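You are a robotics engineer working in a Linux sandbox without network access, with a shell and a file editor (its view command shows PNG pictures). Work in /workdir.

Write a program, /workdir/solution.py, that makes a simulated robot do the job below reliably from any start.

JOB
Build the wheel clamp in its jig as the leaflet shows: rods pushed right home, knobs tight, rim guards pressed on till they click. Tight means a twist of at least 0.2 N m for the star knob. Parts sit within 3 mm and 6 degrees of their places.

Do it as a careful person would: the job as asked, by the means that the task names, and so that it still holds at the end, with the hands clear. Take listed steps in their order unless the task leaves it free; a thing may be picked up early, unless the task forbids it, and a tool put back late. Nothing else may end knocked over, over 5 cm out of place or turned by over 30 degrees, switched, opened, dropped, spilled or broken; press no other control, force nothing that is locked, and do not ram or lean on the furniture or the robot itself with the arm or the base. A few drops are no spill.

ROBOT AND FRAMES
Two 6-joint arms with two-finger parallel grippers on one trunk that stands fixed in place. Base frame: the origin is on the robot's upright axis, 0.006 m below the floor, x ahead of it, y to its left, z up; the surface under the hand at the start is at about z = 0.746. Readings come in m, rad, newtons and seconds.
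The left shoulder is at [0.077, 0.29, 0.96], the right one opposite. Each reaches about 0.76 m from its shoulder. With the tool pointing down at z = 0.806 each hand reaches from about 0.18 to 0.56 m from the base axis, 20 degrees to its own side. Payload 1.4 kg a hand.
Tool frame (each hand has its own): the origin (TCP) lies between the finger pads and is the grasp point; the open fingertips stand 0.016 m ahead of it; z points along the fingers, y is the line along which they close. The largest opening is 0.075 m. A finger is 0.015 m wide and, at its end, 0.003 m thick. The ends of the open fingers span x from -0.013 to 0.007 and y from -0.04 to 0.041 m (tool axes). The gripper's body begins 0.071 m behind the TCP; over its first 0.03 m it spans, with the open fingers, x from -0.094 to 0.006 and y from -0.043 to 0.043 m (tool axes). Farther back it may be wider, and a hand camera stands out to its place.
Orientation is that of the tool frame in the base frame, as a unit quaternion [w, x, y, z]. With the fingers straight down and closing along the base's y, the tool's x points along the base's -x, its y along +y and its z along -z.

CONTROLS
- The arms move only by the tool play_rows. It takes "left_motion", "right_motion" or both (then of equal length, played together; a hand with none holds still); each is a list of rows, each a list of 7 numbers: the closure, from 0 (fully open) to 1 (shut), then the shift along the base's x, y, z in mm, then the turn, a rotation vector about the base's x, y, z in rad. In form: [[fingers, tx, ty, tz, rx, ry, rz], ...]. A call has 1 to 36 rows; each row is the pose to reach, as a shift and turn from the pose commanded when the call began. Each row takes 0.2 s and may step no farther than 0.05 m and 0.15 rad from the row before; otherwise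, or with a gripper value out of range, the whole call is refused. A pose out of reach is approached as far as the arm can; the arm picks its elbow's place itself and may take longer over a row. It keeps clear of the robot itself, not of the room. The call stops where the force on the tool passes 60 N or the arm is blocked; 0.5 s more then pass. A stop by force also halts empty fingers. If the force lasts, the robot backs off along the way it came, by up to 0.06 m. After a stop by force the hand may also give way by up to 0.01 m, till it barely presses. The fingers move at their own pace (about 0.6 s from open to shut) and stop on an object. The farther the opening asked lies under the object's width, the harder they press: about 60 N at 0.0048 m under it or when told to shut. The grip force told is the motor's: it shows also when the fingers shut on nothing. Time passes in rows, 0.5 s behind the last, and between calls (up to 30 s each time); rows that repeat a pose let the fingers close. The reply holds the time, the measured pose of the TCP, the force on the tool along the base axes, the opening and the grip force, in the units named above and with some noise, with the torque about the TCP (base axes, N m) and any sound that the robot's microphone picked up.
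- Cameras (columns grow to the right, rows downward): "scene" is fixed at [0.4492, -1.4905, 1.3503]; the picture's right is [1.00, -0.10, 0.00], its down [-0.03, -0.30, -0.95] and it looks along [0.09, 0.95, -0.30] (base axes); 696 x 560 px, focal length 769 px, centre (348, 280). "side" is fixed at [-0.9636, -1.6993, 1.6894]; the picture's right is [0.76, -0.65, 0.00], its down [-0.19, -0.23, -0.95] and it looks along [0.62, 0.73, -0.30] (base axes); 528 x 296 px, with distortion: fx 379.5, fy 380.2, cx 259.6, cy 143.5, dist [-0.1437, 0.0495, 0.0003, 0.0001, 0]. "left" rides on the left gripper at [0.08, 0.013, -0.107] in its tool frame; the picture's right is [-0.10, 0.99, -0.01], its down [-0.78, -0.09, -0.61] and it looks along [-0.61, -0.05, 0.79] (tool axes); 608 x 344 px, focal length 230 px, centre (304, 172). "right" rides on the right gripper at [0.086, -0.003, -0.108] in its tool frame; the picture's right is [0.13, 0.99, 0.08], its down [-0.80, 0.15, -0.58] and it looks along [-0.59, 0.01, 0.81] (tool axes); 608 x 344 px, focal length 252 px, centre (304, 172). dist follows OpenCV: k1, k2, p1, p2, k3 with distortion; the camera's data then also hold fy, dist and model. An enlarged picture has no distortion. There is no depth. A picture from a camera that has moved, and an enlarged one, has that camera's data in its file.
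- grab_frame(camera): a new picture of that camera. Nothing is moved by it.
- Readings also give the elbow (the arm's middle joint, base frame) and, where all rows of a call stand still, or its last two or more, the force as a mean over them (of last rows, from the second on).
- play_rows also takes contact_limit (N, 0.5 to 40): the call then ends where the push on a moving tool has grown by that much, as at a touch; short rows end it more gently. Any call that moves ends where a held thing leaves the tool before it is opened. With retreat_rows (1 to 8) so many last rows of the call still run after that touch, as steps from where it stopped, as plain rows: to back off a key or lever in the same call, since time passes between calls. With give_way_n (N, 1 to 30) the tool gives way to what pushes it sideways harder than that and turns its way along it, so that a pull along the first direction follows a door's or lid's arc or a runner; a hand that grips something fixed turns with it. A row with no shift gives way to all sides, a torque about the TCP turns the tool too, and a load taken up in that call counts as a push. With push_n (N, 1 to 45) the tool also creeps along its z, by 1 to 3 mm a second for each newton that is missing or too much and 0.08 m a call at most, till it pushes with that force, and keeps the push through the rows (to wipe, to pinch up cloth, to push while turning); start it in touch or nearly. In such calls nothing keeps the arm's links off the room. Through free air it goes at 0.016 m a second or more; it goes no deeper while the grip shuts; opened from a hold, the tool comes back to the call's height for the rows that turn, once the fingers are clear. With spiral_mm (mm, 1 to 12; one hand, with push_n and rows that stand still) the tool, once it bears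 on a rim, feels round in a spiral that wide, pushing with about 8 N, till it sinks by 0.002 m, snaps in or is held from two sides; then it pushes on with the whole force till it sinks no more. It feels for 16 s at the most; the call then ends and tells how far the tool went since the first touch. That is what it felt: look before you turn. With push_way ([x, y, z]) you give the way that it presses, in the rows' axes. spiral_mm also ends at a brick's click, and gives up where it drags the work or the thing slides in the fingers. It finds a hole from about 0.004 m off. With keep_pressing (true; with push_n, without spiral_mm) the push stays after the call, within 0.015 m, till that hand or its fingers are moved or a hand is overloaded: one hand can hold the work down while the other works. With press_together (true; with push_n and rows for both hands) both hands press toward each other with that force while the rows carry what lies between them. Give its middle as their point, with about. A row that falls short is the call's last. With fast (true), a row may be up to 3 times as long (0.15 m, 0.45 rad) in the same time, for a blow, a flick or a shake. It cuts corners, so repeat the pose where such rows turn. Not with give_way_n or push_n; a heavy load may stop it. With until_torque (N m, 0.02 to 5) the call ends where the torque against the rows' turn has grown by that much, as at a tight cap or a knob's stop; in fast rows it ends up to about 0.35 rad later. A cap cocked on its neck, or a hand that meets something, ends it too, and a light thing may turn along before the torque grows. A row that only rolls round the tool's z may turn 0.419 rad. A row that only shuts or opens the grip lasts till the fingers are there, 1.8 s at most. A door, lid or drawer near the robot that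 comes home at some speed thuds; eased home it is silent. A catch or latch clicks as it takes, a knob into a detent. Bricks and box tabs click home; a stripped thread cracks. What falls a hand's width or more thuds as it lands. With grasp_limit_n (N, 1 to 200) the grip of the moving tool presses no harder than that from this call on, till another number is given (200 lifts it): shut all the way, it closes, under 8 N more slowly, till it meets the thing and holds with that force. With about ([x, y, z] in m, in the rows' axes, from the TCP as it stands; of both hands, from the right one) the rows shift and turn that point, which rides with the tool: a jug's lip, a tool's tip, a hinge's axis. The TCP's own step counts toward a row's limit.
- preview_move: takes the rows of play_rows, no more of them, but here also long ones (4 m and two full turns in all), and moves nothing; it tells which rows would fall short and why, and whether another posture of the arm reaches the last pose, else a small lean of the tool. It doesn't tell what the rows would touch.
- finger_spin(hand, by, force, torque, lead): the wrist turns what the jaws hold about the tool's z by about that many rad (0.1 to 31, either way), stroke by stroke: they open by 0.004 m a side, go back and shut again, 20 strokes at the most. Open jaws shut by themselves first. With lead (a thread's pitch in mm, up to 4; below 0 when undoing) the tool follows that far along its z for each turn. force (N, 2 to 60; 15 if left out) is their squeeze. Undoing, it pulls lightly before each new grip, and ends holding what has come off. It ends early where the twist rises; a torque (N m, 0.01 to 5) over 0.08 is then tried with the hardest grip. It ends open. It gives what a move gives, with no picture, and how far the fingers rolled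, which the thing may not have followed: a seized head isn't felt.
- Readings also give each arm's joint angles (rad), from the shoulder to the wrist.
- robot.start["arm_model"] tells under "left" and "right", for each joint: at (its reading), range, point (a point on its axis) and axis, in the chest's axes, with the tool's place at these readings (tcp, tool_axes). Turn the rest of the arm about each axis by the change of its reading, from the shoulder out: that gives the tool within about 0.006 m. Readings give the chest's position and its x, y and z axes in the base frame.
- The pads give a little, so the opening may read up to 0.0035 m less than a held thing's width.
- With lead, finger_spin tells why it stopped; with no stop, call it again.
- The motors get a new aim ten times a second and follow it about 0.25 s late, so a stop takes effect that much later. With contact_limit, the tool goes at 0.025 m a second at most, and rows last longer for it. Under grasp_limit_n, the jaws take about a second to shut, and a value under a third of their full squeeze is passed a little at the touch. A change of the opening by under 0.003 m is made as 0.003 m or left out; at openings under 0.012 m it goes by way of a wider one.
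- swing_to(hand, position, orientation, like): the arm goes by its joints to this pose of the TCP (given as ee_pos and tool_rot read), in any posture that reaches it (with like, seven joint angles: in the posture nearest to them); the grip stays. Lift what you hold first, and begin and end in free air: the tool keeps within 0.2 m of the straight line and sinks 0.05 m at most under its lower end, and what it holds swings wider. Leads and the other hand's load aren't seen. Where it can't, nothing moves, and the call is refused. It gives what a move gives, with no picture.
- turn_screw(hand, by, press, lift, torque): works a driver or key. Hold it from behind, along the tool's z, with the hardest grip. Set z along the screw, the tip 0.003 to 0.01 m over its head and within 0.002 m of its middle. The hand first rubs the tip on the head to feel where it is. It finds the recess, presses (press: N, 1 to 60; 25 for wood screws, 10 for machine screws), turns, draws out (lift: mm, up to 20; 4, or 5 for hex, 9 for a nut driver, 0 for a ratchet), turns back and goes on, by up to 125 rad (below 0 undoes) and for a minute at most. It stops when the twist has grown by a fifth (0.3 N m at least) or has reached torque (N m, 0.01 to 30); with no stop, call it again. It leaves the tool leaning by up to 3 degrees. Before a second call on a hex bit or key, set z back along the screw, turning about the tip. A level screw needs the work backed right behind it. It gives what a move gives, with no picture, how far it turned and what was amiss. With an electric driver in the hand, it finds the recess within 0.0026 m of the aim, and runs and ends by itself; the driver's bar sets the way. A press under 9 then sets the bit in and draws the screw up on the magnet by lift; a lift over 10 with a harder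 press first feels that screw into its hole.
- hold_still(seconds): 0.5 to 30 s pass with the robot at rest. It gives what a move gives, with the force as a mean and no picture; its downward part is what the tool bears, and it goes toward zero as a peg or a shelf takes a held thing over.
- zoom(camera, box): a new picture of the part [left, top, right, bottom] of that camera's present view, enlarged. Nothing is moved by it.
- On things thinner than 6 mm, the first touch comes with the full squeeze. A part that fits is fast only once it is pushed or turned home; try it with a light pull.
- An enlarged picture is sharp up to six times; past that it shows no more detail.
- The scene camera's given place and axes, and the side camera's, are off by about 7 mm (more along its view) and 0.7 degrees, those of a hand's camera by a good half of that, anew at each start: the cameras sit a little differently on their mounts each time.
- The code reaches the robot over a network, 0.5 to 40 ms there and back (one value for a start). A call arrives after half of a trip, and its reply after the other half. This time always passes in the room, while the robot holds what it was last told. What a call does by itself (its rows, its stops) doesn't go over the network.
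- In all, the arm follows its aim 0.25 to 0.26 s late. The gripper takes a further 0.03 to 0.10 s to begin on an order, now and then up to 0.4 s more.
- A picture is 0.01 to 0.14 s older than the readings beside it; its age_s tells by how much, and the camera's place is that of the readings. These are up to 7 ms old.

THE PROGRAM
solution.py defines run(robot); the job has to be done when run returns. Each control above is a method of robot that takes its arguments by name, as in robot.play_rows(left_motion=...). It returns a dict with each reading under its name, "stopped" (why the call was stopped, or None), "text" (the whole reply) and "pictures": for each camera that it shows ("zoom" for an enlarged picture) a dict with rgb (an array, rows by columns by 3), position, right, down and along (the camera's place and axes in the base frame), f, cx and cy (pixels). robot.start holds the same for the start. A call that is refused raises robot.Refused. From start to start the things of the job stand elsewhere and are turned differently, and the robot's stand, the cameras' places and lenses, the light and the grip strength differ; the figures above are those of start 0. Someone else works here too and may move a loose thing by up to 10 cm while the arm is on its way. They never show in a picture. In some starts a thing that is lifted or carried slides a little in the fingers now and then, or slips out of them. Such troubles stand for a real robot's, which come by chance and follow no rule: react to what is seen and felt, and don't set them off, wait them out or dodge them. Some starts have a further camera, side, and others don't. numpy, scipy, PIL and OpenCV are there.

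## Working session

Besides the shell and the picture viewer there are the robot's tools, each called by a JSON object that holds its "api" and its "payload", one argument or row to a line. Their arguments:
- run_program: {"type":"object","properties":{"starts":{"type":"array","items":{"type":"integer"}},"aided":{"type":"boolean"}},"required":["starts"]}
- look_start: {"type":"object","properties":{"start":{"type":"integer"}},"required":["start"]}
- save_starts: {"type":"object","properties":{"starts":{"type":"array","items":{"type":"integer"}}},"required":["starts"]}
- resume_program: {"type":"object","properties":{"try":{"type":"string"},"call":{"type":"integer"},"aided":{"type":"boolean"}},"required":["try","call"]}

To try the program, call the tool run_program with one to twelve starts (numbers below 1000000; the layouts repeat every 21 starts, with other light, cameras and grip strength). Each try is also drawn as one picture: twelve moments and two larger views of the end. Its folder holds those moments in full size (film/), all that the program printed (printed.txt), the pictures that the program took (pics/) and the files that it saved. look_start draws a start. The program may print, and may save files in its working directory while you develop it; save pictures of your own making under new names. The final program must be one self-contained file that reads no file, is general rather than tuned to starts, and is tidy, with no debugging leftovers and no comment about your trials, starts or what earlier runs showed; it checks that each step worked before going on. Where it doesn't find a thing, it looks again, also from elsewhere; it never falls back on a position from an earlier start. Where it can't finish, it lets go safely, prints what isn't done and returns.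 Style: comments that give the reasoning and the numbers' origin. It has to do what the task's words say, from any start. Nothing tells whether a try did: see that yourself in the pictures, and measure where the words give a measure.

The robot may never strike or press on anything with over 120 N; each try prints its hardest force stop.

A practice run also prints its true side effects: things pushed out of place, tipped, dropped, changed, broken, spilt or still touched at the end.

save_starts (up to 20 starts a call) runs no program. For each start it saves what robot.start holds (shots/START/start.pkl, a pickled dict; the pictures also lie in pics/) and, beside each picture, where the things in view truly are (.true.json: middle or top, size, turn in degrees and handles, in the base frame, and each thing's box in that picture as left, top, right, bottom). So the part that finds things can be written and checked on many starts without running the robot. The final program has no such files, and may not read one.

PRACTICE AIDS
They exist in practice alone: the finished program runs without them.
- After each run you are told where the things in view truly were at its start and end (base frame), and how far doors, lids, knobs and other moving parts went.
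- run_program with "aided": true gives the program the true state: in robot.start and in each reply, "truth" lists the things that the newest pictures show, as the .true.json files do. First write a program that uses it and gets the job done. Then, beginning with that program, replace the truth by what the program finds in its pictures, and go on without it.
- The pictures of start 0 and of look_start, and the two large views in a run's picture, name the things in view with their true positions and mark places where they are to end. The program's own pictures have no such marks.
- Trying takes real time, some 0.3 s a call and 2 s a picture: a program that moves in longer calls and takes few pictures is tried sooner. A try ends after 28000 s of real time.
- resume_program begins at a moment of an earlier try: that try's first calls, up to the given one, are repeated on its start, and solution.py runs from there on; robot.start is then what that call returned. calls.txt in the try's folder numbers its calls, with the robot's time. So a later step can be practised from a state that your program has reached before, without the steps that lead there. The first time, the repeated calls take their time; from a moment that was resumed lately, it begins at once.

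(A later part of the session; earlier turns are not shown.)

```bash
cd /workdir && cat src/10_geom.py src/25_kinds.py
```

```text
import contextlib
import copy
import itertools
import math
import re
from operator import itemgetter

import cv2
import numpy as np
from scipy.linalg import block_diag
from scipy.optimize import least_squares
from scipy.spatial import ConvexHull
from scipy.spatial.transform import Rotation

# ---------------------------------------------------------------------------------------------
# Geometry. Lengths are in mm and angles in rad throughout; poses are 4 x 4 matrices.
# ---------------------------------------------------------------------------------------------

DEG = math.pi / 180
EX, EY, EZ = np.eye(3)
rating = itemgetter(0)  # of a (rating, what is rated) pair


def norm(v):
    return float(np.linalg.norm(v))


def unit(v):
    v = np.asarray(v, float)
    return v / np.maximum(np.linalg.norm(v, axis=-1, keepdims=True), 1e-12)


def rot(vector):
    return cv2.Rodrigues(np.array(vector, float))[0]


def rotvec(matrix):
    return Rotation.from_matrix(matrix).as_rotvec()


def pose(rotation=None, position=(0, 0, 0)):
    T = np.eye(4)
    if rotation is not None:
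        T[:3, :3] = rotation
    T[:3, 3] = position
    return T


def inv(T):
    return pose(T[:3, :3].T, -T[:3, :3].T @ T[:3, 3])


def apply(T, points):
    return np.asarray(points, float) @ T[:3, :3].T + T[:3, 3]


def shifted(T, shift):
    return pose(None, shift) @ T


def turned(T, vector, about=None):
    """T turned by a rotation vector about a point (its own origin by default)."""
    about = T[:3, 3] if about is None else about
    R = rot(vector)
    return pose(R @ T[:3, :3], about + R @ (T[:3, 3] - about))


def nudged(T, twist):
    return pose(rot(twist[3:]) @ T[:3, :3], T[:3, 3] + twist[:3])


def twist_to(A, B):
    """The shift and turn for which nudged(A, twist) is B."""
    return np.concatenate([B[:3, 3] - A[:3, 3], rotvec(B[:3, :3] @ A[:3, :3].T)])


def lever(arm):
    """The matrix that turns a twist about a point into the same twist about point + arm."""
    matrix = np.eye(6)
    matrix[:3, 3:] = np.cross(np.eye(3), arm).T
    return matrix


def spin(axis, angles):
    """Poses turned about the x, y or z axis (0, 1, 2), one for each angle."""
    angles = np.asarray(angles, float)
    T = np.tile(np.eye(4), angles.shape + (1, 1))
    i, j = (axis + 1) % 3, (axis + 2) % 3
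    T[..., i, i] = T[..., j, j] = np.cos(angles)
    T[..., j, i], T[..., i, j] = np.sin(angles), -np.sin(angles)
    return T


def at(x=0.0, y=0.0, z=0.0):
    return pose(None, (x, y, z))


def angle(a, b):
    return math.atan2(norm(np.cross(a, b)), float(np.dot(a, b)))


def arc(a, b):
    """The shortest rotation vector that turns direction a into direction b."""
    axis = np.cross(a, b)
    if norm(axis) < 1e-9:
        axis = np.cross(a, EX if abs(a[0]) < 0.9 else EY)
    return unit(axis) * angle(a, b)


def heading(v):
    return math.atan2(v[1], v[0])


def nearest_rotation(matrix):
    u, _, vt = np.linalg.svd(matrix)
    return u @ vt


def circle(radius, z=0.0, n=36):
    a = np.arange(n) * 2 * math.pi / n
    return np.stack([radius * np.cos(a), radius * np.sin(a), np.full(n, float(z))], 1)


def rectangle(half_x, half_y, z=0.0):
    return np.array([[half_x, -half_y, z], [half_x, half_y, z],
                     [-half_x, half_y, z], [-half_x, -half_y, z]], float)


class Hull:
    """A convex solid, as its corners and its face planes (normal . x + offset <= 0 inside)."""

    def __init__(self, points, planes=None):
        self.points = np.asarray(points, float).reshape(-1, 3)
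        if planes is None:
            planes = np.unique(ConvexHull(self.points).equations.round(4), axis=0)
        self.planes = planes
        self.centre = self.points.mean(0)
        self.radius = math.sqrt(((self.points - self.centre) ** 2).sum(1).max())

    def moved(self, T, grow=0.0):
        normals = self.planes[:, :3] @ T[:3, :3].T
        offsets = self.planes[:, 3] - normals @ T[:3, 3] - grow
        hull = Hull(apply(T, self.points), np.column_stack([normals, offsets]))
        hull.radius += 2 * max(grow, 0)
        return hull


def hidden(eye, points, hulls):
    """Which points lie behind one of the hulls; a point on a hull's own surface is not hidden."""
    rays = points - eye
    lengths = np.linalg.norm(rays, axis=1)
    out = np.zeros(len(points), bool)
    if not hulls or not len(points):
        return out
    centres = np.array([h.centre for h in hulls]) - eye
    radii = np.array([h.radius for h in hulls])[:, None]
    along = centres @ (rays / lengths[:, None]).T
    near = ((centres ** 2).sum(1)[:, None] - along ** 2 < radii ** 2) & (along - radii < lengths)
    for k in np.flatnonzero(near.any(1)):
        chosen = np.flatnonzero(near[k] & ~out)
        planes = hulls[k].planes
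        slope = rays[chosen] @ planes[:, :3].T + 1e-12
        t = -(planes[:, :3] @ eye + planes[:, 3] + 0.1) / slope
        enter = np.where(slope < 0, t, 0).max(1, initial=0)
        leave = np.where(slope > 0, t, 1).min(1, initial=1)
        out[chosen] = enter < leave
    return out


class Shape:
    """A rigid thing: the edges that a camera can see of it, and convex solids that fill it."""

    def __init__(self):
        self.pieces = []
        self.hulls = []

    def add_edges(self, a, b, face_a, face_b, outline_only=False):
        flag = np.full((len(a), 1), float(outline_only))
        self.pieces.append(np.hstack([a, b, np.broadcast_to(face_a, a.shape),
                                      np.broadcast_to(face_b, a.shape), flag]))

    def mark(self, ring, normal):
        """A closed line drawn on a face: a hole's rim or the border of a painted patch."""
        self.add_edges(ring, np.roll(ring, -1, 0), normal, normal)

    def loft(self, rings, round_=False, soft=(), solid=True):
        """A body through a stack of counter-clockwise rings. The sides of a round body, and the
        rings listed in soft, show only where they form the outline."""
        rings = np.asarray(rings, float)
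        ahead = np.roll(rings, -1, 1)
        sides = unit(np.cross(ahead[1:] - rings[:-1], rings[1:] - ahead[:-1]))
        up = unit(np.cross(rings[0] - rings[0].mean(0), ahead[0] - rings[0].mean(0)).sum(0))
        faces = [-up, *sides, up]
        for j, ring in enumerate(rings):
            self.add_edges(ring, ahead[j], faces[j], faces[j + 1], j in soft)
        for j, side in enumerate(sides):
            if (rings[j + 1] - rings[j]).mean(0) @ up > 0.3:
                self.add_edges(rings[j], rings[j + 1], np.roll(side, 1, 0), side, round_)
                if solid:
                    self.hulls.append(Hull(rings[j:j + 2]))

    def block(self, half_x, half_y, bottom, top, x=0.0, y=0.0):
        self.loft([rectangle(half_x, half_y, z) + [x, y, 0] for z in (bottom, top)])

    def lathe(self, profile, T=np.eye(4), n=36, soft=()):
        self.loft([apply(T, circle(r, z, n)) for r, z in profile], round_=n > 8, soft=soft)

    def finish(self, scale=1.0):
        """Scale the shape and cut its edges into pieces short enough to be culled one by one."""
        edges = np.vstack(self.pieces)
        count = np.ceil(np.linalg.norm(edges[:, 3:6] - edges[:, :3], axis=1) / 5).astype(int)
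        self.index = np.repeat(np.arange(len(edges)), count)
        self.part = np.concatenate([np.arange(c) for c in count])[:, None]
        self.count = count[self.index][:, None]
        edges = edges[self.index]
        self.step = (edges[:, 3:6] - edges[:, :3]) / self.count * scale
        self.start = edges[:, :3] * scale + self.part * self.step
        self.face_a, self.face_b = edges[:, 6:9], edges[:, 9:12]
        self.outline_only = edges[:, 12] > 0
        self.hulls = [Hull(h.points * scale, h.planes * [1, 1, 1, scale]) for h in self.hulls]
        self.corners = np.vstack([h.points for h in self.hulls] or [self.start])
        self.bounds = np.array([self.corners.min(0), self.corners.max(0)])
        self.boxes = np.array([(h.points.min(0), h.points.max(0)) for h in self.hulls])
        return self


PAD = np.array([1.0, 0, 10])  # where the fingers hold a part, in the tool frame


def facing(towards, tilt):
    """Tool poses whose fingers close level and lean by `tilt` from straight down to a heading."""
    return spin(2, towards) @ spin(1, math.pi - np.asarray(tilt))


def grips(frame, reach, tilts):
    """Tool poses that take a part from above at the origin of `frame`, closing along its y, with
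    the lowest corner of the fingers `reach` mm below that point."""
    corners = np.array([[7, 0, 16], [-3.5, 0, 16]])
    poses = []
    for G in facing(0, np.array(tilts) * DEG):
        down = -G[2, :3]
        pad = PAD + down * (((corners - PAD) @ down).max() - reach)
        poses.append(frame @ G @ at(*-pad))
    return poses


class Grips:
    """Ways to hold a thing, from groups of (cost, width between the fingers, tool poses in its frame)."""

    def __init__(self, groups, scale=1.0):
        self.poses = np.array([G for _, _, poses in groups for G in poses]).reshape(-1, 4, 4)
        self.poses[:, :3, 3] *= scale
        self.costs = np.array([cost for cost, _, poses in groups for _ in poses])
        self.widths = np.array([width * scale for _, width, poses in groups for _ in poses])


class Kind:
    """What all things of one name share.
    twins: the turns that leave such a thing looking the same.
    rests: the poses in which it can lie on the plane z = 0, first the one in which it is built in.
    grips: ways to hold it squarely. rough: makeshift ones, to fetch it from a far or tight spot.
    drags: holds that only serve to slide it along the table."""

    def __init__(self, name, shape, scale, twins=np.eye(4)[None], rests=(np.eye(4),), grips=(), rough=(), drags=()):
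        self.name, self.shape, self.twins = name, shape.finish(scale), twins
        self.round = len(twins) >= 36
        self.middle = self.shape.bounds.mean(0)
        self.rests = np.array(rests)
        self.part = bool(grips)
        self.grips, self.rough, self.drags = (Grips(groups, scale) for groups in (grips, rough, drags))
        if self.part:
            self.rests[:, 2, 3] = -(self.rests[:, 2, :3] @ self.shape.corners.T).min(1)

    def balls(self, T=np.eye(4)):
        """Points all through the box round the thing, as balls without a radius."""
        grid = itertools.product(*(np.linspace(a, b, 2 + int((b - a) / 14)) for a, b in self.shape.bounds.T))
        return np.pad(apply(T, list(grid)), ((0, 0), (0, 1)))

    def period(self, rest):
        """Just short of the turn about the upright after which it looks the same, lying so."""
        return next(turn - 1e-6 for turn in np.array([10, 60, 180, 360]) * DEG
                    if np.abs(self.twins - inv(rest) @ spin(2, turn) @ rest).max((1, 2)).min() < 1e-6)


def turns(count):
    return spin(2, np.arange(count) * 2 * math.pi / count)


def round_grips(rest, z, reach, tilts, headings=(0, 180), back=0):
    """Grips on a round part that lies as `rest`, at z along its axis or `back` mm short of it."""
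    return [G for turn in headings
            for G in grips(at(z=z) @ inv(rest) @ spin(2, turn * DEG) @ at(-back), reach, tilts)]


TILTS = range(-30, 56, 5)  # past -30 degrees the gripper's body would meet the table, past 55 the camera
UPRIGHT, LYING, UPSIDE_DOWN = spin(1, np.array([0, -90, 180]) * DEG)


def bracket_kind(name, scale):
    width, ways = 2 * HALF_WIDTH[name], turns(2 if name == 'end bracket' else 1)
    square = [(0, width, grips(way @ at(z=21), 11, TILTS[2:])) for way in ways]
    square += [(1, width, grips(way @ at(-20, 0, 23), 9, TILTS[-4:])) for way in ways]
    # Fingers that shut askew turn the bracket till it lies square between them.
    rough = [(abs(skew) / 4 + abs(x) / 8, width + abs(skew) / 4,
              grips(way @ at(x, 0, 22) @ spin(2, skew * DEG), 10, (20, 40, 48, 55)))
             for way in ways for x in (20, 0, -20, -34) for skew in range(-30, 31, 10)]
    return Kind(name, bracket_shape(name), scale, turns(3 - len(ways)), grips=square, rough=rough)


def rod_kind(scale):
    width, twins = 2 * ROD_RADIUS, np.vstack([turns(36), spin(0, math.pi) @ turns(36)])
    square = [(0, width, round_grips(LYING, 25, 4.6, TILTS[4:15:2]))]
    rough = [(z / 15, width, round_grips(LYING, z, 4.6, TILTS[4::2])) for z in (0, 25, 50)]
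    # Beside a plate, only the rod's upper third stands free.
    drags = [(z / 100 + 5 - reach, width, round_grips(LYING, z, reach, TILTS[2::2]))
             for z in range(0, 151, 15) for reach in (4.6, -2)]
    return Kind('guide rod', rod_shape(), scale, twins, [LYING], square, rough, drags)


def knob_kind(scale):
    # Fallen over, it lies on two lobes and its hub, on two lobes alone, or on its head.
    fallen = spin(1, -np.array([63, 90, 180]) * DEG) @ spin(2, 30 * DEG)
    headings = (0, -15, 15, 30)
    square = [(abs(turn) / 60, 37, round_grips(UPRIGHT, 21, 7, TILTS[::2], [turn])
               + round_grips(UPRIGHT, 22, 5, (50, 53, 56), [turn], 4)) for turn in headings]
    square += [(4, 37, round_grips(rest, 20.5, 7, TILTS[1::2])) for rest in fallen[1:]]
    # With the hand on its side the camera is off the table, so it can lean and reach 50 mm farther,
    # and take the nearest lobe from above and below.
    drags = [(abs(turn) / 30 + (66 - tilt) / 2, 19, [spin(2, turn * DEG) @ at(-14, 0, 20.5) @ facing(0, tilt * DEG)
                                                    @ spin(2, roll * DEG) @ at(-1, 0, -8) for roll in (-90, 90)])
             for turn in headings for tilt in (58, 60, 62, 64)]
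    return Kind('star knob', knob_shape(), scale, turns(6), [UPRIGHT, *fallen], square, drags=drags)


def claw_kind(scale):
    fallen = spin(1, -94.5 * DEG)  # on its collar and its shoulder
    square = [(0, 15.6, round_grips(UPRIGHT, 36, 10, TILTS, [0]) + round_grips(UPRIGHT, 45, 7, (55, 58, 61, 64), [0])),
              (4, 15.6, round_grips(fallen, 36, 6.5, TILTS[1::2]))]
    rough = [(abs(skew) / 8, 15.6 + abs(skew) / 4, round_grips(fallen, 36, 5, TILTS[2::4], (skew, skew + 180)))
             for skew in range(-30, 31, 15)]
    return Kind('clamp claw', claw_shape(), scale, turns(36), [UPRIGHT, fallen], square, rough)


def guard_kind(scale):
    width, middle = 2 * GUARD_RADIUS, GUARD_LENGTH / 2
    square = [(0, width, round_grips(UPRIGHT, 9, 7, TILTS, [0])), (0, width, round_grips(LYING, 8, 6, TILTS)),
              (1, width, round_grips(UPSIDE_DOWN, 7, 7, TILTS, [0])),
              (1, GUARD_LENGTH, round_grips(LYING, middle, 6.5, TILTS, (-90, 90)))]
    # Beside the holder's rib, which is as tall as a guard, only its top or its near side is free.
    rough = [(back + cost, width, round_grips(rest, z, 4, TILTS[::2], [0], back)) for back in (0, 3)
             for rest, z, cost in ((UPRIGHT, 16, 0), (UPRIGHT, 20, 6), (UPSIDE_DOWN, 4, 0), (UPSIDE_DOWN, 1, 4))]
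    rough += [(back + 2, width * abs(math.cos(skew * DEG)) + 18 * abs(math.sin(skew * DEG)),
               round_grips(LYING, middle, 4 - back // 3, TILTS[2::2], (skew, skew + 180), back))
              for skew in range(0, 180, 15) for back in (0, 3, 6)]
    return Kind('rim guard', guard_shape(), scale, turns(36), [UPRIGHT, LYING, UPSIDE_DOWN], square, rough)


STAND = np.array([160, 430, 860])  # the outer corner of the plate on which the arms stand, as the robot shuns it


def make_kinds(scale):
    stand = Shape()
    stand.block(*STAND[:2], 700, STAND[2] - 10)
    kinds = [Kind('jig', jig_shape(), scale), Kind('holder', holder_shape(), scale),
             Kind('rack', rack_shape(), scale, turns(2)), Kind('stand', stand, 1.0),
             Kind('leaflet', leaflet_shape(), 1.0, rests=[spin(1, 29 * DEG)]),
             *(bracket_kind(name, scale) for name in POCKET_Y),
             rod_kind(scale), knob_kind(scale), claw_kind(scale), guard_kind(scale)]
    return {kind.name: kind for kind in kinds}


class Thing:
    def __init__(self, kind, T, seat=None):
        self.kind, self.T = kind, T
        self.name, self.shape = kind.name, kind.shape
        self.seat = seat  # where it belongs, once it has been built in
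        self.origin = None  # where it was last taken from
        self.lost = False

    @property
    def loose(self):
        return self.kind.part and self.seat is None

    @property
    def middle(self):
        return apply(self.T, self.kind.middle)

    @property
    def corners(self):
        return apply(self.T, self.shape.corners)

    @property
    def box(self):
        half = np.abs(self.T[:3, :3]) @ np.ptp(self.shape.bounds, axis=0) / 2
        return self.middle - half, self.middle + half

    @property
    def marks(self):
        """A few points spread over the thing."""
        return self.corners[np.linspace(0, len(self.shape.corners) - 1, 12).astype(int)]

    def distance(self, points, far):
        """How far points are from the thing, exact up to `far` mm."""
        def outside(p, boxes):
            low, high = boxes.transpose(1, 2, 0)[..., None]
            beyond = np.maximum(low - p[:, None], p[:, None] - high)
            return (np.sqrt((np.maximum(beyond, 0) ** 2).sum(0)) + np.minimum(beyond.max(0), 0)).min(0)

        local = self.T[:3, :3].T @ (points - self.T[:3, 3]).T
        out = outside(local, self.shape.bounds[None])
        near = np.flatnonzero(out < far)
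        out[near] = outside(local[:, near].copy(), self.shape.boxes)
        return out
```

```bash
cd /workdir && cat src/40_arm.py src/50_bench.py
```

```text
# ---------------------------------------------------------------------------------------------
# The arms. Link lengths and joint ranges are those of robot.start["arm_model"], put into a
# closed form: a turn about the upright, three pitch joints, a sideways joint and a roll.
# ---------------------------------------------------------------------------------------------

ARM_BASE = {'left': (60, 300, 960), 'right': (60, -300, 960)}
SHOULDER, UPPER_ARM, FOREARM, WRIST_LINK, ELBOW_BEND = 20, 264, 252.2, 73.8, 0.2398
TOOL = at(44, 0, 166.6)  # the tool frame, seen from the middle of the wrist
# The elbow is kept a little short of straight, where it could flip over.
JOINT_LOW = np.array([-1.9, -1.536, ELBOW_BEND + 0.15, -1.536, -1.536, -2.059])
JOINT_HIGH = np.array([1.9, 2.059, 3.054, 1.536, 1.536, 2.059])
WIDEST_GAP = 75
BLOCKED = 25  # N: more than friction alone ever shows
STIFFNESS = np.array([335, 335, 335, 12, 12, 12])  # N m per rad of lag, by the force readings

# How an arm differs from its readings: joint offsets, sag of each joint per N m of its load, a
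# twist of its whole working space and a twist of the camera on its bracket. These are the usual
# values and their spreads; the actual ones are measured at each start.
OFFSETS, SAG, SPACE_TWIST, CAMERA_TWIST = (slice(6 * k, 6 * k + 6) for k in range(4))
USUAL_ERRORS = np.r_[np.zeros(6), np.array([0, 0.03, 0.025, 0.35, 0.4, 0]) * DEG, np.zeros(12)]
ERROR_SPREAD = np.r_[np.array([0.7, 0.7, 0.7, 4, 4, 4, 0.01, 0.02, 0.02, 0.2, 0.4, 0.01]) * DEG,
                     15, 15, 15, np.full(3, 0.6 * DEG), 5, 5, 5, np.full(3, 0.4 * DEG)]
SPACE_MIDDLE = np.array([400, 0, -100])
# The twist of the space moves no joint by more than this, so it fades as the elbow straightens.
MOST_TWIST = 0.14


class Trouble(Exception):
    """A step did not work out."""


class Lost(Trouble):
    """A part has to be looked for anew."""

    def __init__(self, thing, why):
        super().__init__(f'a {thing.name} {why}')
        thing.lost = True


def links(q):
    """The frames of the six joints and of the tool, seen from the arm's base."""
    q = np.moveaxis(np.asarray(q, float), -1, 0)
    steps = (spin(2, q[0]), at(x=SHOULDER) @ spin(1, q[1]),
             at(z=UPPER_ARM) @ spin(1, q[2] - ELBOW_BEND), at(z=FOREARM) @ spin(1, q[3] + ELBOW_BEND),
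             at(z=WRIST_LINK) @ spin(0, q[4]), spin(2, q[5]), TOOL)
    return list(itertools.accumulate(steps, np.matmul))


def joints_for(T):
    """Joint angles for tool poses seen from the arm's base; too far gives a straight elbow."""
    wrist = T @ inv(TOOL)
    turn = np.arctan2(wrist[..., 1, 3], wrist[..., 0, 3])
    M = spin(2, -turn) @ wrist
    pitch = np.arctan2(M[..., 0, 2], M[..., 2, 2]) % (2 * math.pi)
    out = M[..., 0, 3] - SHOULDER - WRIST_LINK * np.sin(pitch)
    up = M[..., 2, 3] - WRIST_LINK * np.cos(pitch)
    bend = np.arccos(np.clip((out ** 2 + up ** 2 - UPPER_ARM ** 2 - FOREARM ** 2)
                             / (2 * UPPER_ARM * FOREARM), -1, 1))
    lift = np.arctan2(out, up) - np.arctan2(FOREARM * np.sin(bend), UPPER_ARM + FOREARM * np.cos(bend))
    return np.stack([turn, lift, bend + ELBOW_BEND, pitch - lift - bend - ELBOW_BEND,
                     -np.arcsin(np.clip(M[..., 1, 2], -1, 1)),
                     np.arctan2(M[..., 1, 0], M[..., 1, 1])], -1)


def in_range(q, margin):
    """Joint angles, brought `margin` inside their limits. An elbow that has to bend for this does
    so in place, so that the hand comes back a little and does not sink."""
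    q = q + np.maximum(JOINT_LOW[2] + margin - q[..., 2:3], 0) * [0, -0.5, 1, -0.5, 0, 0]
    return np.clip(q, JOINT_LOW + margin, JOINT_HIGH - margin)


def joint_twists(frames):
    """The tool's twist for a unit turn of each joint, one joint to a row."""
    points = np.stack([frame[..., :3, 3] for frame in frames], -2)
    axes = np.stack([frame[..., :3, k] for frame, k in zip(frames, (2, 1, 1, 1, 0, 2))], -2)
    return np.concatenate([np.cross(axes, points[..., 6:, :] - points[..., :6, :]), axes], -1)


def joint_errors(q, errors, most_twist=MOST_TWIST):
    """By how much the joints truly stand off their readings q."""
    frames = links(q)
    points, jacobian = np.stack([frame[..., :3, 3] for frame in frames], -2), joint_twists(frames)
    # Rough weights (kN) of the links behind each joint, taken at their middles.
    weights = 9.8e-3 * np.array([[0], [1.4], [1.0], [0.5], [0.4], [0.7]])
    middles = (points[..., :6, :] + points[..., 1:, :]) / 2
    middles[..., 4:, :] = points[..., 4:6, :] + frames[6][..., None, :3, 2] * [[20], [80]]
    behind = np.triu(np.ones((6, 6)))
    moments = behind @ (weights * middles) - behind @ weights * points[..., :6, :]
    loads = (np.cross(moments, -EZ) * jacobian[..., 3:]).sum(-1)
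    twist = errors[SPACE_TWIST] + np.zeros_like(loads)
    twist[..., :3] += np.cross(twist[..., 3:], points[..., 6, :] - SPACE_MIDDLE)
    twisted = np.linalg.solve(jacobian.swapaxes(-1, -2) + 1e-6 * np.eye(6), twist[..., None])[..., 0]
    twisted /= np.maximum(np.abs(twisted).max(-1, keepdims=True) / most_twist, 1)
    return errors[OFFSETS] + errors[SAG] * loads + twisted


def camera_pose(picture):
    axes = np.array([picture['right'], picture['down'], picture['along']]).T
    return pose(nearest_rotation(axes), 1000 * np.array(picture['position']))


def eased(count):
    """Fractions of a way for about `count` rows at full pace, with a soft start and end."""
    if count <= 1:
        return np.ones(1)
    paces = np.r_[0.35, 0.7, np.ones(math.ceil(max(count - 2, 0))), 0.65, 0.3]
    return np.cumsum(paces) / paces.sum()


class Arm:
    """One arm with its gripper and camera. `reading` and `aim` (the commanded pose) are in the
    robot's own terms; all other poses are true ones, with the arm's errors taken out."""

    def __init__(self, robot, side):
        self.robot, self.side = robot, side
        self.base = at(*ARM_BASE[side])
        self.errors = USUAL_ERRORS.copy()
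        self.clicked = False
        self.load, self.hold = None, None  # the thing in the fingers, and its pose in the tool frame
        self.take(robot.start)
        self.aim, self.opening = self.reading, self.gap
        self.wide = robot.start['pictures'][side]
        self.told_mount = inv(self.reading) @ camera_pose(self.wide)

    def take(self, reply):
        w, x, y, z = reply[self.side + '_tool_rot']
        self.reading = pose(Rotation.from_quat([x, y, z, w]).as_matrix(),
                            1000 * np.array(reply[self.side + '_ee_pos']))
        self.gap = 1000 * reply[self.side + '_finger_gap']
        self.force = np.array(reply[self.side + '_force'], float)
        self.torque = np.array(reply[self.side + '_ft_torque'], float)
        self.stopped = reply.get('stopped')
        self.short_rows = re.findall(r'\d+', ''.join(re.findall(r'out of reach[^:]*: row ([\d, ]+)', reply.get('text', ''))))
        self.clicked |= any(word in reply.get('text', '') for word in ('click', 'snap'))
        if self.load:
            self.load.T = self.tool @ self.hold

    @property
    def mount(self):
        return inv(nudged(np.eye(4), self.errors[CAMERA_TWIST])) @ self.told_mount

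    def posture(self, reading):
        return joints_for(inv(self.base) @ reading)

    @property
    def q(self):
        return self.posture(self.reading)

    @property
    def lag(self):
        return norm((self.aim - self.reading)[:3, 3])

    @property
    def tool(self):
        return self.true_pose(self.reading)

    def true_pose(self, reading, most_twist=MOST_TWIST):
        q = joints_for(inv(self.base) @ reading)
        return self.base @ links(q + joint_errors(q, self.errors, most_twist))[6]

    def joints(self, T, rounds=3):
        """The joint readings at which the tool truly stands at T, and how far (rad) the nearest
        joint then is from its limit: below zero, T is out of reach."""
        true = joints_for(inv(self.base) @ T)
        q = true - self.errors[OFFSETS]
        for _ in range(rounds):
            q = true - joint_errors(q, self.errors)
        slack = np.minimum(q - JOINT_LOW, JOINT_HIGH - q).min(-1)
        return q, np.min([slack, 3 * (true[..., 2] - ELBOW_BEND - 0.05), self.own_room(q) / 100], 0)

    def own_room(self, q):
        """How much nearer the robot would let the hand come to its own stand and upper arm. It goes
        by the readings and by rough shapes; these match what preview_move tells to some 8 mm."""
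        def from_link(points, a, b):
            along = np.clip(((points - a) * (b - a)).sum(-1) / ((b - a) ** 2).sum(-1), 0, 1)
            return np.linalg.norm(points - a - along[..., None] * (b - a), axis=-1)

        balls = np.array([(*self.told_mount[:3, 3] - 17 * EZ, 17), (-46, 0, -181, 33)]
                         + [(x, side * y, z, radius) for side in (-1, 1)
                            for x, y, z, radius in ((0, 38, 4, 12), (-10, 43, -57, 27), (-67, 15, -65, 51))])
        _, shoulder, elbow, *_, tool = (frame[..., None, :3, :] for frame in links(q))
        points = (tool[..., :3] @ balls[:, :3, None])[..., 0] + tool[..., 3]
        beyond = np.abs(points + self.base[:3, 3]) - STAND
        gaps = np.min([np.linalg.norm(np.maximum(beyond, 0), axis=-1), from_link(points, -130 * EZ, shoulder[..., 3]) - 45,
                       from_link(points, shoulder[..., 3], elbow[..., 3]) - 40], 0)
        return (gaps - balls[:, 3]).min(-1) - 8

    def skeleton(self, q):
        """Points from the elbow to the fingers; no part of the arm is over 65 mm from them."""
        frames = [self.base @ frame for frame in links(q)]
        elbow, bend, wrist = (frame[..., :3, 3] for frame in frames[2:5])
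        hand = [frames[6][..., :3, :] @ (x, 0, z, 1) for x, z in ((-50, -90), (70, -115), (-20, -35))]
        return np.stack([*np.linspace(elbow, bend, 5), wrist, *hand], -2)

    def hulls(self):
        """Solids round the whole hand, which the other camera cannot see past."""
        wrist = Hull([circle(50, z, 8) - 44 * EX for z in (-220, -90)])
        camera = Hull(apply(self.mount, [rectangle(16, 16, z) for z in (-28, 2)]))
        return [hull.moved(self.tool, 2) for hull in finger_hulls(self.gap) + [wrist, camera]]

    def play(self, path, trail=math.inf, **options):
        """Play one row for each set of joint readings, in calls so short that no turn in them nears
        180 degrees. After a stop, or a last row that falls short, the robot counts from where it is."""
        closure = float(np.clip(1 - self.opening / WIDEST_GAP, 0, 1))
        aims = self.base @ links(in_range(path, -0.02))[6]
        for first in range(0, len(aims), 30):
            part = aims[first:first + 30]
            rows = [[closure, *twist_to(self.aim, aim).tolist()] for aim in part]
            self.take(self.robot.play_rows(**{self.side + '_motion': rows}, **options))
            self.aim = part[-1]
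            lag, short = self.lag, str(len(rows)) in self.short_rows
            if self.stopped or short or lag > trail:
                self.aim = self.reading
                if self.stopped or lag > 12:
                    raise Trouble(f'the {self.side} arm did not get there ({self.stopped or "it fell short"})')

    def follow(self, path, pace=1.0):
        """Move through closely spaced joint readings, at `pace` times 28 mm or 0.1 rad a row."""
        aims = self.base @ links(path)[6]
        steps = [twist_to(a, b) for a, b in zip(aims, aims[1:])]
        rows = np.cumsum([0] + [max(norm(s[:3]) / 28, norm(s[3:]) / 0.1, joint / 0.1, 1e-6) / pace
                                for s, joint in zip(steps, np.abs(np.diff(path, axis=0)).max(1))])
        path = np.column_stack([np.interp(eased(rows[-1]) * rows[-1], rows, q) for q in path.T])
        self.play(path, trail=25)

    def shift(self, twist, pace=12.0, about=None):
        """Move the aim by a shift (3 numbers) or a twist (6), at `pace` mm a row."""
        twist = np.r_[twist, np.zeros(6 - len(twist))]
        count = max(norm(twist[:3]), 150 * norm(twist[3:])) / pace
        pivot = self.aim[:3, 3] + (0 if about is None else about - self.tool[:3, 3])
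        self.play(self.posture([shifted(turned(self.aim, t * twist[3:], pivot), t * twist[:3]) for t in eased(count)]))

    def reading_for(self, T):
        q, slack = self.joints(T)
        if np.min(slack) < -0.04:
            raise Trouble(f'out of the {self.side} arm\'s reach')
        return self.base @ links(q)[6]

    def settle(self, T, within=1.0, rise=1.5, tries=3, point=(0, 0, 0), square=1.2 * DEG):
        """Correct the aim till the tool is at T, and with it a point that rides on it: `within` mm
        sideways and `rise` mm in height. Each move errs anew by some 0.5 mm, so later ones count less."""
        wanted = self.reading_for(T) @ at(*point)
        for attempt in range(tries):
            miss = twist_to(self.reading @ at(*point), wanted)
            if norm(miss[3:]) < square:
                if norm(miss[:2]) < within and abs(miss[2]) < rise:
                    return
                miss[3:] /= 3
            self.shift(miss * (0.95 if attempt == 0 or norm(miss[:3]) > 3 else 0.65), 6, apply(self.tool, point))
            if norm(self.force) > BLOCKED:
                raise Trouble(f'the {self.side} hand has met something')

    def push(self, T, force, torque=(0, 0, 0), rows=4):
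        """Aim so that the tool, if it is held at T, presses with this force and torque. Just
        aiming deeper would not do: the wrist is so soft that it only pushes along the fingers."""
        q = self.joints(T)[0]
        q += joint_twists(links(q)) @ np.r_[np.divide(force, 1000), torque] / STIFFNESS
        first = self.posture(self.aim)
        rows = max(rows, math.ceil(np.abs(q - first).sum() / 0.1))
        self.play(np.linspace(first, q, rows + 1)[1:])

    def set_gap(self, gap, squeeze=200):
        """Open or shut the fingers; they press with at most `squeeze` N."""
        self.opening = min(gap, WIDEST_GAP)
        self.play(self.posture([self.aim]), grasp_limit_n=squeeze)

    def view(self, picture=None, tool=None):
        """The view that a picture gives, or without one the view to expect from a tool pose."""
        lens = picture or self.wide
        if picture:
            self.reading = camera_pose(picture) @ inv(self.told_mount)
        blockers = [hull.moved(inv(self.mount), 1.2) for hull in finger_hulls(self.gap)]
        view = View(np.asarray(lens['rgb']), lens['f'], lens['cx'], lens['cy'],
                    (self.tool if tool is None else tool) @ self.mount, blockers)
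        view.arm, view.reading = self, self.reading
        return view

    def look(self, points=None, margin=8.0):
        """Take a picture, enlarged so that it just holds the points with `margin` mm round them."""
        if points is None:
            return self.view(self.robot.grab_frame(camera=self.side)['pictures'][self.side])
        wide = self.view()
        pixels = np.clip(wide.project(points) + 0.5, 0, wide.size)
        border = margin * wide.f / max(apply(inv(wide.T), points)[:, 2].mean(), 50)
        low, high = pixels.min(0) - border, pixels.max(0) + border
        size = wide.size * np.clip(((high - low) / wide.size).max(), 1 / 6, 1)
        corner = np.clip((low + high - size) / 2, 0, wide.size - size)
        reply = self.robot.zoom(camera=self.side, box=[*corner.tolist(), *(corner + size).tolist()])
        return self.view(reply['pictures']['zoom'])


# ---------------------------------------------------------------------------------------------
# The bench: what stands where, and how a hand gets about without touching it.
# ---------------------------------------------------------------------------------------------

ROOMY = 21.0  # mm of clearance beyond which more is of no use
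UNSEEN = 90.0  # the tallest loose part, a claw, stands under this height even on a plate
SIGHT = 18 * DEG  # the middle of the camera's free sight, from the tool's z towards the fingers


class Bench:
    def __init__(self, robot):
        self.arms = [Arm(robot, 'right'), Arm(robot, 'left')]
        self.scale = 1.0
        self.kinds = make_kinds(self.scale)
        self.things, self.seats = [], []
        self.jig = None
        self.table = 746.0  # as the task gives it, till it is measured
        self.border = None  # of the mat, as lines
        self.unseen = UNSEEN  # the height up to which unknown things may stand on the bench

    def on_mat(self, points):
        """How far points lie inside the mat's border."""
        return -(points[..., :2] @ self.border[:, :2].T + self.border[:, 2]).max(-1)

    def but(self, thing):
        return [other for other in self.things if other is not thing]

    def hulls(self, without=None, near=None):
        """The solids that may hide something; with `near`, only those within 200 mm of it."""
        return [hull.moved(thing.T) for thing in self.but(without)
                if near is None or thing.distance(near[None], 0)[0] < 200
                for hull in thing.shape.hulls]

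    def clearance(self, tools, balls, things, table=True):
        """For each tool pose, the least distance of the balls that ride on it from the things."""
        centres = (tools[:, :3].transpose(1, 0, 2).reshape(-1, 4)
                   @ np.vstack([balls[:, :3].T, np.ones(len(balls))])).reshape(3, -1)
        radii = np.tile(balls[:, 3], len(tools))
        lows, highs = centres - radii - ROOMY, centres + radii + ROOMY
        free = ROOMY + np.minimum(lows[2] - self.table - self.unseen, 0) * table
        least, most = lows.min(1, initial=np.inf), highs.max(1, initial=-np.inf)
        for thing in things:
            low, high = thing.box
            if (least < high).all() and (most > low).all():
                near = np.flatnonzero((lows[2] < high[2]) & (lows[1] < high[1]) & (highs[1] > low[1])
                                      & (lows[0] < high[0]) & (highs[0] > low[0]))
                gaps = thing.distance(centres[:, near].T, ROOMY + radii[near]) - radii[near]
                free[near] = np.minimum(free[near], gaps)
        return free.reshape(len(tools), len(balls)).min(1)

    def motor_clearance(self, arm, tools):
        """The same for the wrist's motor, which stands out to one side and does not roll with the hand."""
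        wrists = arm.base @ links(arm.posture(tools))[3]
        return self.clearance(wrists, np.array([[-56, 0, WRIST_LINK, 40]]), self.but(arm.load))

    def other(self, arm):
        return self.arms[arm is self.arms[0]]

    def apart(self, arm, q):
        """For each posture, how far the arm stays from the other one."""
        other = self.other(arm).skeleton(self.other(arm).q)
        return np.linalg.norm(arm.skeleton(q)[:, :, None] - other, axis=3).min((1, 2)) - 2 * 65

    def leeway(self, arm, tools):
        """For each tool pose, how far the hand as it is now, and its load, stay from everything."""
        balls = hand_balls(max(arm.gap, arm.opening), arm.mount)
        if arm.load:
            balls = np.vstack([balls, arm.load.kind.balls(arm.hold)])
        return np.minimum(self.clearance(tools, balls, self.but(arm.load)), self.motor_clearance(arm, tools))

    def route(self, arm, T):
        """Joint readings that take the tool to T, or as near as it gets: up, across and down, as
        low as is safe."""
        first, last = arm.posture(arm.aim), in_range(arm.joints(T)[0], 0)
        ends = arm.true_pose(arm.base @ links([first, last])[6])
        best = (-math.inf, None)
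        for height in self.table + np.array([0, 60, 90, 120, 150, 180, 220, 270]):
            for drawn_in in (0, 0.15, 0.35):
                over = ends.copy()
                over[:, 2, 3] = np.maximum(over[:, 2, 3], height)
                over[:, :2, 3] += drawn_in * (arm.base[:2, 3] - over[:, :2, 3])
                stops = [first, *in_range(arm.joints(over)[0], 0.03), last]
                path = np.vstack([np.linspace(a, b, 2 + int(np.abs(b - a).max() / 0.025))
                                  for a, b in zip(stops, stops[1:])])
                tools = arm.true_pose(arm.base @ links(path)[6])
                free = np.min([self.leeway(arm, tools), self.apart(arm, path), arm.own_room(path) + 8], 0)
                gone = np.cumsum(np.r_[0, np.linalg.norm(np.diff(tools[:, :3, 3], axis=0), axis=1)])
                # The ends may be tight; away from them the path has to gain room, up to 18 mm.
                needed = np.minimum(np.minimum(free[0] + gone / 5, free[-1] + (gone[-1] - gone) / 5) - 2, 18)
                spare = (free - needed).min()
                if spare >= 0:
                    return path
                if spare > best[0] and free.min() > min(free[0], free[-1], 6) - 3:
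                    best = (spare, path)
        if best[1] is None:
            raise Trouble(f'no free way for the {arm.side} hand')
        return best[1]

    def travel(self, arm, T):
        arm.follow(self.route(arm, T))
        # In free air friction accounts for 5 mm of lag at most; more is a lasting offset.
        if arm.lag > 7:
            arm.aim = arm.reading

    def park(self, arm):
        """Hold a hand high over its own side of the bench, out of the other one's way."""
        outward = math.copysign(25 * DEG, arm.base[1, 3])
        T = arm.base @ spin(2, outward) @ at(260, 0, 0) @ facing(0, 15 * DEG)
        if norm(twist_to(arm.tool, T)[:3]) > 30:
            self.travel(arm, T)

    def viewpoints(self, arm, point, distances, slopes, rolls=(0,)):
        """Reachable, free tool poses that show a point in the camera's free sight, along lines
        `slopes` degrees from the upright. Returns them with their joint readings."""
        grid = np.array(list(itertools.product(distances, slopes, range(-180, 180, 15), rolls)), float)
        slope, towards, roll = grid[:, 1:].T * DEG
        tools = facing(towards, slope) @ spin(2, roll)
        tools[:, :3, 3] = point - grid[:, :1] * tools[:, :3, 2]
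        tools = tools @ spin(1, SIGHT) @ at(*-arm.mount[:3, 3])
        q, slack = arm.joints(tools)
        good = (slack > 0.1) & (tools[:, 0, 3] > 170) & (np.abs(q[:, 0]) < 1.3) & (self.apart(arm, q) > 30)
        good[good] = self.leeway(arm, tools[good]) > 20
        return tools[good], q[good]

    def vantage(self, arm, thing, marks, dislike):
        """The best tool pose from which the camera sees these points of a thing, and its cost."""
        middle = marks.mean(0)
        tools, q = self.viewpoints(arm, middle, (220, 280, 340, 400), (10, 25, 40, 55, 65), (-75, 0, 75))
        eyes = (tools @ arm.mount)[:, :3, 3]
        costs = (np.linalg.norm(eyes - middle, axis=1) / 150 + np.abs(q[:, 4:]).sum(1) + dislike(unit(eyes - middle))
                 + np.linalg.norm(tools[:, :3, 3] - arm.tool[:3, 3], axis=1) / 500)
        hulls = self.hulls(thing, middle) + self.other(arm).hulls()
        best = (math.inf, None)
        for k in np.argsort(costs):
            if costs[k] < best[0]:
                best = min(best, (costs[k] + 8 * hidden(eyes[k], marks, hulls).mean(), tools[k]), key=rating)
        return best

    def face(self, thing, marks, dislike, arms=None):
        """Bring whichever camera does it best into sight of these points, and return its arm.
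        `dislike` gives a cost for each direction from the points to the camera."""
        cost, T, arm = min(((*self.vantage(arm, thing, marks, dislike), arm) for arm in arms or self.arms), key=rating)
        if T is None:
            raise Trouble('no camera can get near enough')
        if not arms:
            self.park(self.other(arm))
        self.travel(arm, T)
        return arm
```

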